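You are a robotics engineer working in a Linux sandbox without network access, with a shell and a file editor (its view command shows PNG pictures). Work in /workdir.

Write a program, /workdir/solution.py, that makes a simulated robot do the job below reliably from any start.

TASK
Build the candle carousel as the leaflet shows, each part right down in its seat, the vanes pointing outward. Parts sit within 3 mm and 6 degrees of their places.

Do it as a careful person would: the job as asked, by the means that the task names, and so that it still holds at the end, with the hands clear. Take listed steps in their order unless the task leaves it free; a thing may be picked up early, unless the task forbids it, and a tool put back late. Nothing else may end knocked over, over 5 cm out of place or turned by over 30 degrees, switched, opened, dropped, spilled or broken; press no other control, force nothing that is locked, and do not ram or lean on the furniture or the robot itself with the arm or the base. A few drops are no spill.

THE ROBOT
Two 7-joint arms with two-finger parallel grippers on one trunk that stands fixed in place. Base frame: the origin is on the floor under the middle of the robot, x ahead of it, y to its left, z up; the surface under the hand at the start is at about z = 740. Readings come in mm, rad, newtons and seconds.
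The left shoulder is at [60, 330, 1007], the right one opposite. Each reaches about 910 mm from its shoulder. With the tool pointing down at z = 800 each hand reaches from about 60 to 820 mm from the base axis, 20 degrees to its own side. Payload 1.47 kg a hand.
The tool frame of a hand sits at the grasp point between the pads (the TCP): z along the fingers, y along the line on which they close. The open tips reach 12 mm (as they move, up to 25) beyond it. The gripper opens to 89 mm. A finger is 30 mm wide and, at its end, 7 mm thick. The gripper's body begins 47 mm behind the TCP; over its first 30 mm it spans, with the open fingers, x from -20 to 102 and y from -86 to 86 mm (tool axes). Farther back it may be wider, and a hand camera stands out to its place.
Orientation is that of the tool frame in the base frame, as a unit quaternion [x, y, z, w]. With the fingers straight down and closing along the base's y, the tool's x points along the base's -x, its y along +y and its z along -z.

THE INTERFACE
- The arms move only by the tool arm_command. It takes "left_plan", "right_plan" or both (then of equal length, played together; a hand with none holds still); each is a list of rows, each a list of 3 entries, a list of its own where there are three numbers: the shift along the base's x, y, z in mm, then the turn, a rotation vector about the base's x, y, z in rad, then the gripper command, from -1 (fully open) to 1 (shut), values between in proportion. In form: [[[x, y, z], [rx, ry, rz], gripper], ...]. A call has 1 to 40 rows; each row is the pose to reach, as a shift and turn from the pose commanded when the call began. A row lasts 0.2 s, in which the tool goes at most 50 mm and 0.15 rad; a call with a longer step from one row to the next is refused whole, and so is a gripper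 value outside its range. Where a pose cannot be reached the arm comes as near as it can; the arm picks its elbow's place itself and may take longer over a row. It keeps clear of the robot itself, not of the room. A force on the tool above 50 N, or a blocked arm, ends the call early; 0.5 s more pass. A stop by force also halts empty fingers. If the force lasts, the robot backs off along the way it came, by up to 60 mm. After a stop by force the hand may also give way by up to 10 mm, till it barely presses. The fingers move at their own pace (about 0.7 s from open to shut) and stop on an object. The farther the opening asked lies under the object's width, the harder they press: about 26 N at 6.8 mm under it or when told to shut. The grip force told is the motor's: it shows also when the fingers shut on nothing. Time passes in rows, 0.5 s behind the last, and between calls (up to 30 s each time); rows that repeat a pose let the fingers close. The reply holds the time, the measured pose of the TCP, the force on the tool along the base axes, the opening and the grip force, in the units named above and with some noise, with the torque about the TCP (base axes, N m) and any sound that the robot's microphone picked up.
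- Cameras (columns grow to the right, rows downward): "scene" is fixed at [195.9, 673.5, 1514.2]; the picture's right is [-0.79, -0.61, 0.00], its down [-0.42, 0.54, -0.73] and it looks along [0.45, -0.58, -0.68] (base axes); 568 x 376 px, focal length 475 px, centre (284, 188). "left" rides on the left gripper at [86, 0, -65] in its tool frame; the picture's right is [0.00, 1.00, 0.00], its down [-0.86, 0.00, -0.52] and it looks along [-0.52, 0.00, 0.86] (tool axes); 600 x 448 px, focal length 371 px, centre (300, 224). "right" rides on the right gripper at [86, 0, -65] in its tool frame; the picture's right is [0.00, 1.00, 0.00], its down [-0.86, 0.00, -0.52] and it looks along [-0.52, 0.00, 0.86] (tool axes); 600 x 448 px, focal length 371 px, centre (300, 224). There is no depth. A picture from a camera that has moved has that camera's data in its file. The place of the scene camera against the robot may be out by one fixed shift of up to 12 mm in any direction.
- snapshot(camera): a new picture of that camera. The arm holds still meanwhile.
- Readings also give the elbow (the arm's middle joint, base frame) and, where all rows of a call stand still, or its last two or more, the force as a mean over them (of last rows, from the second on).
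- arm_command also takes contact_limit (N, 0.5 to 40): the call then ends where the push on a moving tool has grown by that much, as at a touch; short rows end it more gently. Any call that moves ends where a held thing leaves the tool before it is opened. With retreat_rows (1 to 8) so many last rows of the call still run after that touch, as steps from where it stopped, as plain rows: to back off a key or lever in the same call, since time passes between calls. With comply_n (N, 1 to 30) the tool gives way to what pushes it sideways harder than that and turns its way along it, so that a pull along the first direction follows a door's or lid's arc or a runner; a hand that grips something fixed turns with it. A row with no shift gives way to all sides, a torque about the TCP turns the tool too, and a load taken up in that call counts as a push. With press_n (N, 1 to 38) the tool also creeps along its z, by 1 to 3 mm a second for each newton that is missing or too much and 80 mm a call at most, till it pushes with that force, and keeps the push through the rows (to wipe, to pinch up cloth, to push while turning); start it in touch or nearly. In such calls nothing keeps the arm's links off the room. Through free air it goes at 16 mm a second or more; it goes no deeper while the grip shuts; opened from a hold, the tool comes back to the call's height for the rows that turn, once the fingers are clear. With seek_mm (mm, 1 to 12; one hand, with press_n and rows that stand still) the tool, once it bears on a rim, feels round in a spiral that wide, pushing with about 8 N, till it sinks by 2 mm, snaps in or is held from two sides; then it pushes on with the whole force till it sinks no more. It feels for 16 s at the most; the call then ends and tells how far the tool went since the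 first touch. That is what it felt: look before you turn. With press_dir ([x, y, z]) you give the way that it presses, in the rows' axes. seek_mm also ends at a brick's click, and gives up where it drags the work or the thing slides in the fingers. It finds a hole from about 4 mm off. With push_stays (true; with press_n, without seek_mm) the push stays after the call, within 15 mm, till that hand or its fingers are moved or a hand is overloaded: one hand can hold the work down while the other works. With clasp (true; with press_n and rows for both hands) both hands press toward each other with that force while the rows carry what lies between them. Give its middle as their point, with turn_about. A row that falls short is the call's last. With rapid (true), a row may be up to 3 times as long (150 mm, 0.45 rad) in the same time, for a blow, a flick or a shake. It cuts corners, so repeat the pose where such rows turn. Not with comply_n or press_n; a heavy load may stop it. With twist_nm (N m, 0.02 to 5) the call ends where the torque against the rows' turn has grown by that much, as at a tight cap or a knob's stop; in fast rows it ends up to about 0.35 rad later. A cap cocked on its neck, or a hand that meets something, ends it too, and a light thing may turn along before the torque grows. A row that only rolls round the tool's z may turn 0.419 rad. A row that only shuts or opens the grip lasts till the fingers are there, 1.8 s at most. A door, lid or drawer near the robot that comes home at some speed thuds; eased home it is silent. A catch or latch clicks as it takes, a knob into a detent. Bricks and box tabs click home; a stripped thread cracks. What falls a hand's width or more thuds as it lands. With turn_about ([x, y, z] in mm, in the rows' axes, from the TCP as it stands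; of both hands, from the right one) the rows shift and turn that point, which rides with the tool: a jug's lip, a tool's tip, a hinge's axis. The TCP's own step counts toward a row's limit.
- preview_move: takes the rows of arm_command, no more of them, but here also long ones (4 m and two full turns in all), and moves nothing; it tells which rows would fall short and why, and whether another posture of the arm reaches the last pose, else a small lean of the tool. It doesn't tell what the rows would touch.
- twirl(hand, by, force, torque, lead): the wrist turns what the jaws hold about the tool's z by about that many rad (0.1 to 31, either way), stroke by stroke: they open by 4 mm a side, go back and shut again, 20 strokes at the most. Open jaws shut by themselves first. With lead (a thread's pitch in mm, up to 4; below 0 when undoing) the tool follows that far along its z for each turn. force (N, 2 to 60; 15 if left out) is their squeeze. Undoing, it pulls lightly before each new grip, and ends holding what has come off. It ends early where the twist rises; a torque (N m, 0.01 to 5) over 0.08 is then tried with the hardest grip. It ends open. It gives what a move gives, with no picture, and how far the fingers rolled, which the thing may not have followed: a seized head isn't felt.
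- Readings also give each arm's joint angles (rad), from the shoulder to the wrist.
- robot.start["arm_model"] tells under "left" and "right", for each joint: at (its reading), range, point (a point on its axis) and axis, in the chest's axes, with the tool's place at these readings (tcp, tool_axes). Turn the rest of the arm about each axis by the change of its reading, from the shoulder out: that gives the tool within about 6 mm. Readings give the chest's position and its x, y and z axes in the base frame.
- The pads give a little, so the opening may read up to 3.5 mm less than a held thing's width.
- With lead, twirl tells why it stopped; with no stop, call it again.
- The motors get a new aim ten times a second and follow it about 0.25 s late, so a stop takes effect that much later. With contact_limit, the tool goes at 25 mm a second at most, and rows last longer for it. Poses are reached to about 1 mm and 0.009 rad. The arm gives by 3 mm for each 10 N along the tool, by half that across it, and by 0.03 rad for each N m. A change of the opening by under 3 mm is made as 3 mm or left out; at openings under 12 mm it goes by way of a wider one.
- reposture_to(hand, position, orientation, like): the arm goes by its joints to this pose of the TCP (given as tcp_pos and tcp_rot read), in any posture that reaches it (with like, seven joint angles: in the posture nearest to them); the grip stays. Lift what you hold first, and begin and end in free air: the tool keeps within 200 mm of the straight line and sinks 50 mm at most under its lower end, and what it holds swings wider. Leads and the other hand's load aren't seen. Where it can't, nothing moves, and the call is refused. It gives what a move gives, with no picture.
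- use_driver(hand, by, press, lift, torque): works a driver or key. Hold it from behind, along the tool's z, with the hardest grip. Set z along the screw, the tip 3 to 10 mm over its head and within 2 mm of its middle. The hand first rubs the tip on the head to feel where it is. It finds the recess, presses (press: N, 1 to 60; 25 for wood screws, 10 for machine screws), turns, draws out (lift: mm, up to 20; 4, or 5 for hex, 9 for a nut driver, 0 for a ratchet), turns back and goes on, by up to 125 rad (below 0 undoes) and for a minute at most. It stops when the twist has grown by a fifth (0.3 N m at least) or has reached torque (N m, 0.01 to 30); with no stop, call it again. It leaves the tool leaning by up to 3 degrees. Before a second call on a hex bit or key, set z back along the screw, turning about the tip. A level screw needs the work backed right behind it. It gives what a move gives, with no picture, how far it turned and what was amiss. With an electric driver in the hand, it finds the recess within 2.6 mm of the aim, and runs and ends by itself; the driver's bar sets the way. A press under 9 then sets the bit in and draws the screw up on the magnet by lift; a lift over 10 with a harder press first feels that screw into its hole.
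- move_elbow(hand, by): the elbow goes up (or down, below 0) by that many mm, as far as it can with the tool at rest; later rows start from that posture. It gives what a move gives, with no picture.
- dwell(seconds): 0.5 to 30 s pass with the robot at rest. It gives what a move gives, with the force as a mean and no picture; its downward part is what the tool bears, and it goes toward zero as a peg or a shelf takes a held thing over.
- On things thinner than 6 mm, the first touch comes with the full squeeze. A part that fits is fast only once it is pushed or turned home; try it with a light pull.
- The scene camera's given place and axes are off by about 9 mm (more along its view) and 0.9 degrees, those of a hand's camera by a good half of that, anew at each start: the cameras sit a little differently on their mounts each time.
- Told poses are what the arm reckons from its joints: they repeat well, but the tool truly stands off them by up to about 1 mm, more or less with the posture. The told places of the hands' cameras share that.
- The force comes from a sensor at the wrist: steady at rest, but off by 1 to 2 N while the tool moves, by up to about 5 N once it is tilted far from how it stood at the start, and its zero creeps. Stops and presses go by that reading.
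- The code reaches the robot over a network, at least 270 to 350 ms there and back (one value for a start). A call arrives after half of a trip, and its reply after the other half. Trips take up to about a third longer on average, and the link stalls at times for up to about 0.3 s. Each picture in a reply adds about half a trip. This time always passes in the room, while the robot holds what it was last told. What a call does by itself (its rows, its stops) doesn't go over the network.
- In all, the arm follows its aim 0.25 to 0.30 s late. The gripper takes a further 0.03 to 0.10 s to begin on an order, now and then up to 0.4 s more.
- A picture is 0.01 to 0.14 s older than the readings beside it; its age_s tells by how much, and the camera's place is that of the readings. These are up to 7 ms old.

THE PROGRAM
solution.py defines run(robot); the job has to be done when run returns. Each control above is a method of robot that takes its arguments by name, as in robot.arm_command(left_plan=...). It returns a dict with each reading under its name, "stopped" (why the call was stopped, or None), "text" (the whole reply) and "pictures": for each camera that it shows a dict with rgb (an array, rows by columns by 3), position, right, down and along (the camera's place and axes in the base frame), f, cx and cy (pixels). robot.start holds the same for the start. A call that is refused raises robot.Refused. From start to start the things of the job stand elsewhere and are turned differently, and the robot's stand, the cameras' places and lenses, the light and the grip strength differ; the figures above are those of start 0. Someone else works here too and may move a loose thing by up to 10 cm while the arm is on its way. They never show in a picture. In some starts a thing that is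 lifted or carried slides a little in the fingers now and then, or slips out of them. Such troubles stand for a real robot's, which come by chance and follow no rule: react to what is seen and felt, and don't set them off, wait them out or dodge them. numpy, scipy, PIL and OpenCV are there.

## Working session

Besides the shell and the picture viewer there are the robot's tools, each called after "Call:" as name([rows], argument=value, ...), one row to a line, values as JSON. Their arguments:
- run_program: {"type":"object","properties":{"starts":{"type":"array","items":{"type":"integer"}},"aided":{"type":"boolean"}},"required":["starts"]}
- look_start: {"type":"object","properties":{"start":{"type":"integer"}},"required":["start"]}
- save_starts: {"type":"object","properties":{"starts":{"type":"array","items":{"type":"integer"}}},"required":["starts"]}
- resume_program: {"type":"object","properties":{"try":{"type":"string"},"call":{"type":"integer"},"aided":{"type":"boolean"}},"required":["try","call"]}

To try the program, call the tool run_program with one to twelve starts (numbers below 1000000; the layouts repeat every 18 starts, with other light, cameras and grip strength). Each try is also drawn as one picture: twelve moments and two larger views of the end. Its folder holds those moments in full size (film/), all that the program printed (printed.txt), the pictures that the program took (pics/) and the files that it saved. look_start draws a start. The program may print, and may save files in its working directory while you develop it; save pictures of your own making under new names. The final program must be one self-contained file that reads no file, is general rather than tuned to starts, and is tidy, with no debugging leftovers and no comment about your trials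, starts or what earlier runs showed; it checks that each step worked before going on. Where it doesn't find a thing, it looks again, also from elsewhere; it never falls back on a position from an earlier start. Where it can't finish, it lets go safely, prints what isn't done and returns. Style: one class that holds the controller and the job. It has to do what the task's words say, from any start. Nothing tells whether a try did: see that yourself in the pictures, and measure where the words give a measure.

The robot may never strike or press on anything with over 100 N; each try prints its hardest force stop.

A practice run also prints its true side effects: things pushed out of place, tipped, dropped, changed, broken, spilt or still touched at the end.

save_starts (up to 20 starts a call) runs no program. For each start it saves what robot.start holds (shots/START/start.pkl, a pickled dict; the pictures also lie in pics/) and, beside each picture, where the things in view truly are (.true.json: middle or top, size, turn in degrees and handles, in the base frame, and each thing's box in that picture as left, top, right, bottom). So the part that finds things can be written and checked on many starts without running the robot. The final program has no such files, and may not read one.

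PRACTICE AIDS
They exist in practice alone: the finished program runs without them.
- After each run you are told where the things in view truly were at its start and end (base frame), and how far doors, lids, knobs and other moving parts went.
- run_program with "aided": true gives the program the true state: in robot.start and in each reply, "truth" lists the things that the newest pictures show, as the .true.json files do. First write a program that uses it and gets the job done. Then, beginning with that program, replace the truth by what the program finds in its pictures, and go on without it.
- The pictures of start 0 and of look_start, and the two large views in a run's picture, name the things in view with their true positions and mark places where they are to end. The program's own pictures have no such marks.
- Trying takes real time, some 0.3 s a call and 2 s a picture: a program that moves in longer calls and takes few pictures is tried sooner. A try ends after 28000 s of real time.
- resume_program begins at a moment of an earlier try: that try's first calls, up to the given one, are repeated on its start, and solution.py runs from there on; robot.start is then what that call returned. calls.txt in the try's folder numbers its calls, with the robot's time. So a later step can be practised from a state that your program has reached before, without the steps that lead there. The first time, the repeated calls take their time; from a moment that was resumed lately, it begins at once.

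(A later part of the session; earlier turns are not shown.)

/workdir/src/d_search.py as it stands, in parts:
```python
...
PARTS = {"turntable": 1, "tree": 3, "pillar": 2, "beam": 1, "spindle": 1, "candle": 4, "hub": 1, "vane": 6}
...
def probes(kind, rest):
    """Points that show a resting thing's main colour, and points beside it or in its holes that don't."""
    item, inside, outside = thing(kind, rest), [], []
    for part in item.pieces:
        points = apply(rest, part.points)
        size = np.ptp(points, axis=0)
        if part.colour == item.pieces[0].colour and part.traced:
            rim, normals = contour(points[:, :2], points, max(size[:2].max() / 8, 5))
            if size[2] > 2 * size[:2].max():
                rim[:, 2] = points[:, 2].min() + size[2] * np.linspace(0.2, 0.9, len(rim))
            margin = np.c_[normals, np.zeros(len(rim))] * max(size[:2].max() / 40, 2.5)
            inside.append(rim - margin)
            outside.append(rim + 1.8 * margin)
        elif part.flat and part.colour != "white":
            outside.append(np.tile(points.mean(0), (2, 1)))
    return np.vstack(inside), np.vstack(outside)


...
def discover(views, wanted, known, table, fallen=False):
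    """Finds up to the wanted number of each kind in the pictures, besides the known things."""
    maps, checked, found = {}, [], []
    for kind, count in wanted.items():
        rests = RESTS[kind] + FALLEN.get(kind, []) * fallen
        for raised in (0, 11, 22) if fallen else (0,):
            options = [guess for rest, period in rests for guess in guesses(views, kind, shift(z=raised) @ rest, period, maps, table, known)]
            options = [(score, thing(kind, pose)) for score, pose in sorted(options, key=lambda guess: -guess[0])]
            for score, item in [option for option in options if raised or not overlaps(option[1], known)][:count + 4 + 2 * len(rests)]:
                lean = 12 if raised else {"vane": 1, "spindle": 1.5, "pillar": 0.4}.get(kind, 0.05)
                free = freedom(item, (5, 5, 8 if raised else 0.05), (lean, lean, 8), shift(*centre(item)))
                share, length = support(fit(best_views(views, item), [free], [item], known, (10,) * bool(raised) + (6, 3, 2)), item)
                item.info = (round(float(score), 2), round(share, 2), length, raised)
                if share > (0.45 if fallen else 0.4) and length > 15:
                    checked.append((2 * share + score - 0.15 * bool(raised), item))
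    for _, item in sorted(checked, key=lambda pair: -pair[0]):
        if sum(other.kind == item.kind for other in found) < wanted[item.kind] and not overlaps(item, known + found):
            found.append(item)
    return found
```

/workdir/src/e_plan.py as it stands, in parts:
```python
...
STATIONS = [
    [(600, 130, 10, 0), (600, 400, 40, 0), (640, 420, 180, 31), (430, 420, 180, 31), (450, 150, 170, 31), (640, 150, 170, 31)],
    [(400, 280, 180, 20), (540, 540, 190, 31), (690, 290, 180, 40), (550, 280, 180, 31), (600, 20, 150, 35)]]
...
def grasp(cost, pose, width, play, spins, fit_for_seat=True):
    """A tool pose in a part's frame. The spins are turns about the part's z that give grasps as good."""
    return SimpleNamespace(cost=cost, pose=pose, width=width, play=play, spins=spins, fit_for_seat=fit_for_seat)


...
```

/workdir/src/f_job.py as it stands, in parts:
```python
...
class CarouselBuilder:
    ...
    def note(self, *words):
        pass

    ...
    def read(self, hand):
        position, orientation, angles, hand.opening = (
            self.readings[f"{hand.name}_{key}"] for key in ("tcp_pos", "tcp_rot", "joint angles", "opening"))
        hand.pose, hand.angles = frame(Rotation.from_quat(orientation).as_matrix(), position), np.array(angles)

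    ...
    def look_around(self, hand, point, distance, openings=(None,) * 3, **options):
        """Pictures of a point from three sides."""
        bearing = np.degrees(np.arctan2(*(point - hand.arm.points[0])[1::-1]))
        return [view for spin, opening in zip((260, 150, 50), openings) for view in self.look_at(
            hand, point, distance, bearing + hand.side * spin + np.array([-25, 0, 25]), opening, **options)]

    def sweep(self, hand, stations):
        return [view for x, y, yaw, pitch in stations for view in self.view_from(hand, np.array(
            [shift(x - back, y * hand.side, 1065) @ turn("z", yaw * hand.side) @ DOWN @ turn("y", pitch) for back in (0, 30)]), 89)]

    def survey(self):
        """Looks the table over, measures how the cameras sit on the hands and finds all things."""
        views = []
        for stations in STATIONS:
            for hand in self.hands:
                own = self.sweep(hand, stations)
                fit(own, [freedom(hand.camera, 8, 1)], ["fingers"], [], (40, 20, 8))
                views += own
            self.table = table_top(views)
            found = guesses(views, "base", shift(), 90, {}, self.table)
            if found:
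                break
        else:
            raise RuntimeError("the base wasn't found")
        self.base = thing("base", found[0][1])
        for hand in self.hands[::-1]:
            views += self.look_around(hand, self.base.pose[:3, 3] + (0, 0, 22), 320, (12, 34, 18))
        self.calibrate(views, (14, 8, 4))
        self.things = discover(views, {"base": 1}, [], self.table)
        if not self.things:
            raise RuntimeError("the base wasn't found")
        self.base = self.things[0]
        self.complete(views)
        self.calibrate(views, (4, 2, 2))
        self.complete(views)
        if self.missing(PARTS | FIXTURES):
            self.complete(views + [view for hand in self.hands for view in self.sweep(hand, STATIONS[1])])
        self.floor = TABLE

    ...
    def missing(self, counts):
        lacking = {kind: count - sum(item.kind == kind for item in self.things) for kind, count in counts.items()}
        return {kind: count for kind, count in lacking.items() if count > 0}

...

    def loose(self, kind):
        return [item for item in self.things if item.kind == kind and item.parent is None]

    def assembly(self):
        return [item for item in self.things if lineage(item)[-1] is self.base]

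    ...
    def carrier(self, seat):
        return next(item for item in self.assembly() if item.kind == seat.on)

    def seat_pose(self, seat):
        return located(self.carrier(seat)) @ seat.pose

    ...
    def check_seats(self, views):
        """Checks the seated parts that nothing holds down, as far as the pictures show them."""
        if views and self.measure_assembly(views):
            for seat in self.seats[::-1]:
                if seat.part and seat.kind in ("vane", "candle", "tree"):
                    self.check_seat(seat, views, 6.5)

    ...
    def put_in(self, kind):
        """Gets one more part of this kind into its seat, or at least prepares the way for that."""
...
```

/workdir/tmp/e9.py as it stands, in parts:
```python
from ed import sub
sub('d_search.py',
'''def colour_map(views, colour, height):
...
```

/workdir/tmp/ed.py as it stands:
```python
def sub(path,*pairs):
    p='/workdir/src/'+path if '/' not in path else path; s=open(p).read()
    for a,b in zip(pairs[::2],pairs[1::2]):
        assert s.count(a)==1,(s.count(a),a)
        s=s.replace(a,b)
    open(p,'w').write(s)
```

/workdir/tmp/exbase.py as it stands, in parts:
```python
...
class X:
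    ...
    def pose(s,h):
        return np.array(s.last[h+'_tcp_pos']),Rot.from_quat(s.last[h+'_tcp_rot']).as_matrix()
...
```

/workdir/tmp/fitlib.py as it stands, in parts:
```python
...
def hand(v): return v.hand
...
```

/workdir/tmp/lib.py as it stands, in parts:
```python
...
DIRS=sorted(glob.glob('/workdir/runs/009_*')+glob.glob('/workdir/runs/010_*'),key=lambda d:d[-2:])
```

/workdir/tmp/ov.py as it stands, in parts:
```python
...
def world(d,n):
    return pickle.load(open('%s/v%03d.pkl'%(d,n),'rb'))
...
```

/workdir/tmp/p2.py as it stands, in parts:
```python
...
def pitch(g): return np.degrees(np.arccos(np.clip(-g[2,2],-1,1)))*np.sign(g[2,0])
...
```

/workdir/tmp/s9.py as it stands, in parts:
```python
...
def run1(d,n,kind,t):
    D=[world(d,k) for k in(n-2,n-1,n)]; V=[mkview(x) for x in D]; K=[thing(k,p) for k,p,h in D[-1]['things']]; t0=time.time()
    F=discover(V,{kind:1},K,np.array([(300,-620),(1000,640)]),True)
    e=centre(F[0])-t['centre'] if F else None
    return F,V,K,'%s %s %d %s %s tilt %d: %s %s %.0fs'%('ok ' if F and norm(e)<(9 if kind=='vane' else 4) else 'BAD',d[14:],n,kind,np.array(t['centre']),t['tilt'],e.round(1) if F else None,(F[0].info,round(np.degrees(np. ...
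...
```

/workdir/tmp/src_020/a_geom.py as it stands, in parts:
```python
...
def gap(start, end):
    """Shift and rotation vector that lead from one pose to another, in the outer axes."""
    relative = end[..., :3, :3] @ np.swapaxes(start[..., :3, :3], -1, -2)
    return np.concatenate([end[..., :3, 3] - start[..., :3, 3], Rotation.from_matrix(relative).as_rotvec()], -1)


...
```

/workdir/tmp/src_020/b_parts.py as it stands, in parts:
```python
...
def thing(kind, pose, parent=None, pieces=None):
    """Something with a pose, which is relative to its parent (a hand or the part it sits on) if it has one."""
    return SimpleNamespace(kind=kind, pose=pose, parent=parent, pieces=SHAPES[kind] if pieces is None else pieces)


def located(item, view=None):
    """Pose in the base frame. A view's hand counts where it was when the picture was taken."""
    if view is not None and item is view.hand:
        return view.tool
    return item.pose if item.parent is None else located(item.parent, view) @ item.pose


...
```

```bash
cd /workdir/tmp; cat > e2.py <<'EOF'
from ed import sub
s=open('/workdir/src/f_job.py').read()
a=s.index('        views = []\n        for stations in (None, *STATIONS):'); b=s.index('    def loose(self, kind):')
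s=s[:a]+'''        spot, self.last_seen = self.last_seen, None
        views = [] if spot is None else self.look_around(self.hands[int(spot[1] < 0)], spot, 340, (89,) * 3)
        self.check_seats(views)
        for stations in ([], *STATIONS):
            views += [view for hand in self.hands for view in self.sweep(hand, stations)]
            if views:
                self.things += discover(views, self.missing(PARTS), self.things, self.table, fallen=True)
            self.note("SEARCH", self.missing(PARTS), self.things[-1].kind, gap(np.eye(4), located(self.things[-1])))
            if not self.missing(PARTS):
                break

'''+s[b:]
open('/workdir/src/f_job.py','w').write(s)
sub('d_search.py',
 'item, inside, outside = thing(kind, rest), [], []', 'item, level, inside, outside = thing(kind, rest), rest[2, 2] > 0.5, [], []',
 'if part.colour == item.pieces[0].colour and part.traced:', 'if part.colour == item.pieces[0].colour and (part.traced if level else not part.flat):',
 'elif part.flat and part.colour != "white":', 'elif level and part.flat and part.colour != "white":',
 '0.15 * bool(raised), item))', '0.25 * bool(raised), item))')
EOF
python e2.py; cd /workdir; sh dev/build.sh; cd tmp; export OMP_NUM_THREADS=1; (timeout 560 python s9.py 0 2 > s9a.txt & timeout 560 python s9.py 1 2 > s9b.txt; wait); cat s9a.txt s9b.txt | wc -l; grep -h BAD s9a.txt s9b.txt; grep -h beam s9a.txt s9b.txt; grep -hE ', (11|22)\)' s9a.txt s9b.txt
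```

```text
101
BAD 015_start70 104 candle [ 551. -342.  757.] tilt 114: [ 1.1 -5.6  3.2] ((0.78, np.float64(0.93), 141, 11), 67) 2s
BAD 017_start74 68 pillar [623. 285. 830.] tilt 0: None  1s
BAD 020_start122 90 spindle [522. 368. 746.] tilt 88: [ 2.2 -4.3 -0. ] ((0.38, np.float64(0.51), 245, 0), 86) 1s
BAD 017_start75 168 vane [399.  55. 731.] tilt 91: None  3s
BAD 017_start86 52 tree [362. 396. 768.] tilt 0: None  1s
BAD 018_start94 119 spindle [465. 275. 746.] tilt 88: [-12.3 -12.4  -0. ] ((0.29, np.float64(0.65), 362, 0), 91) 1s
ok  017_start84 71 beam [483. 358. 747.] tilt 0: [-0.3  0.8 -0. ] ((0.91, np.float64(0.97), 429, 0), 0) 2s
ok  018_start97 84 beam [609. 185. 747.] tilt 0: [ 0.1 -0.1  0. ] ((0.86, np.float64(0.99), 404, 0), 0) 2s
ok  020_start121 76 beam [756. 260. 747.] tilt 0: [-0.8  0.3 -0. ] ((0.85, np.float64(0.96), 442, 0), 0) 3s
ok  020_start125 91 beam [533. 446. 747.] tilt 0: [ 0.2 -0.5 -0. ] ((0.86, np.float64(1.0), 375, 0), 0) 2s
ok  020_start129 78 beam [595. 279. 752.] tilt 90: [0.2 0.2 0. ] ((0.88, np.float64(0.97), 194, 0), 90) 2s
ok  018_start100 78 beam [626. 197. 747.] tilt 0: [ 0.1  0.8 -0. ] ((0.89, np.float64(0.98), 305, 0), 0) 2s
ok  018_start97 78 beam [565. 223. 747.] tilt 0: [ 0.3  0.2 -0. ] ((0.85, np.float64(1.0), 375, 0), 0) 2s
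ok  018_start99 72 beam [595. 459. 747.] tilt 0: [-1.   0.4 -0. ] ((0.92, np.float64(0.97), 321, 0), 0) 2s
ok  019_start104 71 beam [470. 367. 747.] tilt 0: [-0.5  0.9  0. ] ((0.87, np.float64(1.0), 331, 0), 0) 2s
ok  020_start121 72 beam [783. 278. 747.] tilt 0: [-0.5  0.4 -0. ] ((0.76, np.float64(0.99), 353, 0), 0) 2s
ok  020_start125 95 beam [486. 448. 747.] tilt 0: [-0.4  0.2 -0. ] ((0.76, np.float64(0.87), 352, 0), 0) 2s
ok  020_start127 77 beam [529. 223. 747.] tilt 0: [-1.  -1.2 -0. ] ((0.78, np.float64(0.86), 324, 0), 0) 2s
BAD 015_start70 104 candle [ 551. -342.  757.] tilt 114: [ 1.1 -5.6  3.2] ((0.78, np.float64(0.93), 141, 11), 67) 2s
ok  020_start120 146 vane [ 439. -152.  757.] tilt 36: [0.3 0.5 0.3] ((0.64, np.float64(0.98), 280, 11), 34) 7s
ok  020_start124 56 pillar [710. 133. 773.] tilt 92: [0.4 1.1 0.6] ((0.64, np.float64(0.9), 437, 22), 88) 3s
ok  020_start127 149 vane [ 492. -259.  758.] tilt 37: [-0.6 -1.3  0.5] ((0.52, np.float64(0.94), 292, 11), 37) 6s
ok  020_start130 82 pillar [592. 185. 773.] tilt 92: [ 0.1 -0.9  0.9] ((0.64, np.float64(0.92), 406, 22), 89) 2s
ok  015_start70 142 candle [698.  17. 779.] tilt 71: [0.7 0.3 0.3] ((0.8, np.float64(0.96), 141, 22), 71) 2s
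```

```bash
cd /workdir/tmp; cat p4.py; cat ov.py | head -40; cat p1.py
```

```text
"""planner on fallen parts: python p4.py kind trials idx.."""
from p2 import *
kind=sys.argv[1]
for a in sys.argv[3:]:
  for trial in range(int(sys.argv[2])):
    d=DIRS[int(a)]; J=world(d); J.table=table_top([v for v in load(d)[0] if v.tag=='survey']); build(J,kind); rng=np.random.default_rng(int(a)*7+trial); out=[]; t0=time.time()
    L=J.loose(kind); it=L[rng.integers(len(L))]; seats=[s for s in J.seats if s.kind==kind]
    for o in L:
        if o is not it: s=seats.pop(rng.integers(len(seats))); s.part=o; o.parent=J.carrier(s); o.pose=s.pose
    P=J.obstacles(it); home=centre(it)[:2]; home=home+rng.uniform(0,0.7)*(J.base.pose[:2,3]-home)
    R=FALLEN[kind][:1] if kind!='vane' else FALLEN[kind]+RESTS[kind][1:]*2
    rest=R[rng.integers(len(R))][0]; roll=np.degrees(np.arctan2(rest[2,1],rest[2,2]))
    for _ in range(200):
        rest=shift(*-apply(rest,middle(kind)[None])[0,:2],0)@rest
        it.pose=shift(*home+rng.normal(0,50,2),TABLE)@turn('z',rng.uniform(0,360))@rest
        gp=KDTree(P[P[:,2]<790,:2]).query(clouds([it])[:,:2])[0].min()
        if 2.2<gp<float(__import__("os").environ.get("GAP",999)) and on_table(J.table,clouds([it])).all(): break
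    start=centre(it)[:2].round()
    def carry(plan,put):
        item=plan.item
        if hasattr(plan,'target'):
            out.append('%s-%s w%.0f %.0f>%.0f%s:%.0f'%('TUMBLE' if plan.tumbling else 'RELAY',plan.hand.name[0],plan.grasp.width,abs(pitch(item.pose@plan.held)),abs(pitch(plan.target@plan.held)),plan.target[:2,3].round(),plan.cost)); item.pose=plan.target
            if plan.tumbling and abs(plan.target[2,2]-rest[2,2])>0.01:
                u=RESTS['vane'][1][0]; item.pose=shift(*item.pose[:2,3],TABLE)@turn('z',np.degrees(np.arctan2(item.pose[1,0],item.pose[0,0])))@u
            return
        out.append(f"{item.kind[:2]}-{plan.hand.name[0]}{pitch(item.pose@plan.held):.0f}/{pitch(plan.held):.0f}:{plan.cost:.0f}")
        item.parent=J.carrier(plan.seat); item.pose=plan.seat.pose; plan.seat.part=item
    class Drag(Exception): pass
    def note(*w):
        if w[0]=='DRAG': out.append('DRAG'); J.base.pose=shift(*w[3])@J.base.pose; J.drawn_in=True; raise Drag()
        if w[0]=='SLIDE': out.append('SLIDE%s'%w[3].round()); it.pose=shift(*w[3])@it.pose; raise Drag()
    J.carry_out=carry; J.note=note
    for _ in range(4):
        if it.parent: break
        try: J.put_in(kind)
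        except Drag: pass
        except RuntimeError as e: out.append('FAIL'); break
    print(kind,int(d[-2:])%18,start,'roll %.0f gap %.0f base %.0f'%(roll,gp,norm(start-J.base.pose[:2,3])),'%.0fs'%(time.time()-t0),*out,flush=True)
"""python ov.py RUN n1 n2 ... [crop x0,y0,x1,y1] : overlays the world model (as it was at the NEXT picture) on pictures"""
from lib import *
import os
def world(d,n):
    return pickle.load(open('%s/v%03d.pkl'%(d,n),'rb'))
def mkview(D):
    H=thing('hand',D['tool'],None,[]); H.name=D['hand']; H.camera=thing('camera',D['camera'],H,[])
    v=SimpleNamespace(hand=H,tool=D['tool'],image=D['image'].astype(np.float32),layers={},fingers=thing('fingers',np.eye(4),H,fingers(D['opening'])))
    return v
def draw(v,things,S=2,crop=None,lines=True):
    im=cv2.resize(np.clip((v.image/255)**0.75*255,0,255).astype(np.uint8),None,fx=S,fy=S,interpolation=cv2.INTER_CUBIC)
    for t in (things+[v.fingers]) if lines else []:
        tr=outline(v,t,things)
        for p in project(apply(in_camera(t,v),tr.points)):
            cv2.circle(im,tuple(int(round(x)) for x in (p+0.5)*S-0.5),1 if S>2 else 0,(0,255,255),-1)
    if crop: im=im[crop[1]*S:crop[3]*S,crop[0]*S:crop[2]*S]
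    return im
if __name__=='__main__':
    d=glob.glob('/workdir/runs/'+sys.argv[1]+'*')[0]; crop=None; ims=[]; S=1; lines=True; ns=[]
    for a in sys.argv[2:]:
        if ',' in a: crop=list(map(int,a.split(',')))
        elif a[0]=='x': S=int(a[1:])
        elif a=='raw': lines=False
        else: ns.append(int(a))
    for n in ns:
        D=world(d,n); v=mkview(D)
        im=draw(v,[thing(k,p) for k,p,h in D['things']],S,crop,lines).copy(); cv2.putText(im,str(n),(3,15),0,0.5,(255,255,0),1); ims.append(im)
    c=min(len(ims),max(1,1500//ims[0].shape[1]))
    while len(ims)%c: ims.append(ims[0]*0)
    Image.fromarray(np.vstack([np.hstack(ims[i:i+c]) for i in range(0,len(ims),c)])).save('/workdir/tmp/a.png')
from p2 import *
def snap_rest(t):
    if t.kind=='vane':
        e=Rotation.from_matrix(t.pose[:3,:3]).as_euler('ZYX',degrees=True)
        r=min((r for r,_ in RESTS['vane']),key=lambda r:abs(np.degrees(np.arctan2(r[2,1],r[2,2]))-e[2]))
        t.pose=shift(*t.pose[:2,3],TABLE)@turn('z',e[0])@r
for d in [DIRS[int(a)] for a in sys.argv[1:]]:
    J=world(d); out=[]; t0=time.time()
    J.table=table_top(load(d)[0][:12])
    for t in J.things: snap_rest(t)
    def carry(plan,put):
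        item=plan.item
        if hasattr(plan,'target'): out.append('RELAY%s:%.0f'%(plan.target[:2,3].round(),plan.cost)); item.pose=plan.target; return
        out.append(f"{item.kind[:2]}-{plan.hand.name[0]}{pitch(plan.held):.0f}{'f' if item.kind=='vane' and plan.held[1,1]<0 else ''}:{plan.cost:.0f}")
        item.parent=J.carrier(plan.seat); item.pose=plan.seat.pose; plan.seat.part=item
    class Drag(Exception): pass
    def note(*w):
        if w[0]=='DRAG':
            out.append('DRAG%s:%.0f%s'%(w[1][0],w[2],w[3].round())); J.base.pose=shift(*w[3])@J.base.pose; J.drawn_in=True; raise Drag()
    J.carry_out=carry; J.note=note
    for _ in range(30):
        seat=next((s for s in J.seats if not s.part),None)
        if not seat: break
        if not J.loose(seat.kind): seat.part=thing('candle',shift()); out.append('none'); continue
        try: J.put_in(seat.kind)
        except Drag: pass
        except RuntimeError as e:
            out.append('FAIL'); item=J.loose(seat.kind)[0]; item.parent=J.carrier(seat); item.pose=seat.pose; seat.part=item
    print(int(d[-2:])%18,J.base.pose[:2,3].round(),'%.0fs'%(time.time()-t0),*out,flush=True)
```

```bash
cd /workdir/tmp; cat p2.py | head -30; cat > p11.py <<'EOF'
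"""plan from a logged search: python p11.py RUN n"""
from p2 import *
import ov, s9
for run,n in zip(sys.argv[1::2],sys.argv[2::2]):
    c=[c for c in s9.C if run in c[0] and c[1]==int(n)][0]; F,V,K,s=s9.run1(*c); kind=c[2]
    J=world(DIRS[0]); J.table=np.array([(300,-620),(1000,640)]); J.things=K+F; J.base=next(t for t in K if t.kind=='base')
    for st in J.seats:
        st.part=None
        if not any(t.kind==st.on for t in J.assembly()): continue
        for t in K:
            if t.kind==st.kind and t.parent is None and norm(t.pose[:3,3]-J.seat_pose(st)[:3,3])<4:
                t.parent=J.carrier(st); t.pose=inv(located(t.parent))@t.pose; st.part=t
    it=F[0]; J.things=[t for t in J.things if t.kind!=kind or t.parent or t is it]
    out=[]; t0=time.time()
    class Done(Exception): pass
    def carry(plan,put):
        out.append('%s %s w%.0f pitch %.0f cost %.1f'%('RELAY' if hasattr(plan,'target') else 'SEAT',plan.hand.name,plan.grasp.width,pitch(it.pose@plan.held),plan.cost)); raise Done()
    def note(*w):
        if w[0] in('DRAG','SLIDE'): out.append(str(w[:4])); raise Done()
    J.carry_out=carry; J.note=note
    try: J.put_in(kind)
    except Done: pass
    except RuntimeError as e: out.append(str(e))
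    print(s[:70],out,'%.0fs'%(time.time()-t0),flush=True)
EOF
export OMP_NUM_THREADS=1; (timeout 550 python p11.py 020_start129 78 020_start120 146 020_start124 56 015_start70 142 & timeout 550 python p11.py 020_start127 149 020_start130 82 015_start70 104 020_start128 92; wait)
```

```text
from lib import *
def world(d):
    V,st=pickle.load(open(d+'/views.pkl','rb')); F,M=pickle.load(open('w%s.pkl'%d[-2:],'rb'))
    J=CarouselBuilder(SimpleNamespace(start=st)); J.things=[thing(k,p) for k,p in F]; J.base=J.things[0]; J.floor=TABLE
    for t in J.things:
        if t.kind in('base','turntable','tree','beam','hub'): t.pose=shift(*t.pose[:2,3],740)@turn('z',np.degrees(np.arctan2(t.pose[1,0],t.pose[0,0])))
    if not any(t.kind=='leaflet' for t in J.things): J.things.append(thing('leaflet',shift(860,-20,740)))
    return J
def build(J,upto):
    for seat in J.seats:
        if seat.kind==upto: break
        if not J.loose(seat.kind): continue
        item=J.loose(seat.kind)[0]; item.parent=[t for t in J.assembly() if t.kind==seat.on][0]; item.pose=seat.pose; seat.part=item
def pitch(g): return np.degrees(np.arccos(np.clip(-g[2,2],-1,1)))*np.sign(g[2,0])
if __name__=='__main__':
  for d in [DIRS[int(a)] for a in sys.argv[2:]]:
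    J=world(d); kind=sys.argv[1]; build(J,kind)
    print(int(d[-2:])%18,J.base.pose[:2,3].round())
    print('grasps',[(round(pitch(g)),int(g[1,1]<0),round(g[0,3])) for c,g in grasps(kind)])
    for item in J.loose(kind):
        for h in J.hands[1:]: print('pick',centre(item).round(),h.name,*['%.0f'%J.assess_picks(h,item,g)[0].min() for c,g in grasps(kind)])
    for seat in J.seats:
        if seat.kind==kind:
            for h in J.hands: print('seat',J.seat_pose(seat)[:3,3].round(),J.seat_pose(seat)[:2,0].round(1),h.name,*['%.0f'%J.assess_places(h,seat,g)[0].min() for c,g in grasps(kind)])
ok  020_start129 78 beam [595. 279. 752.] tilt 90: [0.2 0.2 0. ] ((0.8 ['RELAY left w14 pitch 0 cost 0.7'] 5s
ok  020_start127 149 vane [ 492. -259.  758.] tilt 37: [-0.6 -1.3  0.5 ['SEAT right w10 pitch 32 cost 4.7'] 3s
ok  020_start130 82 pillar [592. 185. 773.] tilt 92: [ 0.1 -0.9  0.9]  ['SEAT left w18 pitch 34 cost 3.9'] 3s
ok  020_start120 146 vane [ 439. -152.  757.] tilt 36: [0.3 0.5 0.3] ( ['SEAT right w10 pitch 27 cost 5.4'] 1s
ok  020_start124 56 pillar [710. 133. 773.] tilt 92: [0.4 1.1 0.6] ((0 ['SEAT left w18 pitch 2 cost 4.4'] 3s
BAD 015_start70 104 candle [ 551. -342.  757.] tilt 114: [ 1.1 -5.6  3 ["('DRAG', 'left', 0, array([-44.,   0.]))"] 12s
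ok  015_start70 142 candle [698.  17. 779.] tilt 71: [0.7 0.3 0.3] ((0 ['RELAY right w14 pitch 19 cost 10.4'] 112sTraceback (most recent call last):
  File "/workdir/tmp/p11.py", line 5, in <module>
    c=[c for c in s9.C if run in c[0] and c[1]==int(n)][0]; F,V,K,s=s9.run1(*c); kind=c[2]
      ~~~~~~~~~~~~~~~~~~~~~~~~~~~~~~~~~~~~~~~~~~~~~~~~~^^^
IndexError: list index out of range
```

```bash
cd /workdir; cat > dev/clean.py <<'EOF'
"""solution.py = the sources without the log lines"""
import ast, glob
text = "".join(open(f).read() for f in sorted(glob.glob("/workdir/src/*.py")))
lines, drop = text.split("\n"), set()
def is_note(n):
    return (isinstance(n, ast.Expr) and isinstance(n.value, ast.Call) and getattr(n.value.func, "attr", "") == "note"
            or isinstance(n, ast.Assign) and getattr(n.targets[0], "attr", "") == "info")
for n in ast.walk(ast.parse(text)):
    if is_note(n) or isinstance(n, ast.If) and not n.orelse and all(map(is_note, n.body)):
        drop.update(range(n.lineno - 1, n.end_lineno))
    if isinstance(n, ast.FunctionDef) and n.name == "note":
        drop.update(range(n.lineno - 1, n.end_lineno + 1))
out = "\n".join(l for k, l in enumerate(lines) if k not in drop)
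ast.parse(out)
open("/workdir/solution.py", "w").write(out)
print(len(out.split("\n")), "lines; longest", max(map(len, out.split("\n"))))
EOF
cp -r src tmp/src_021; python dev/clean.py; python -m pyflakes solution.py 2>&1 | head; grep -n "note\|\.info" solution.py
```

```text
1548 lines; longest 141
python3.13: No module named pyflakes
```

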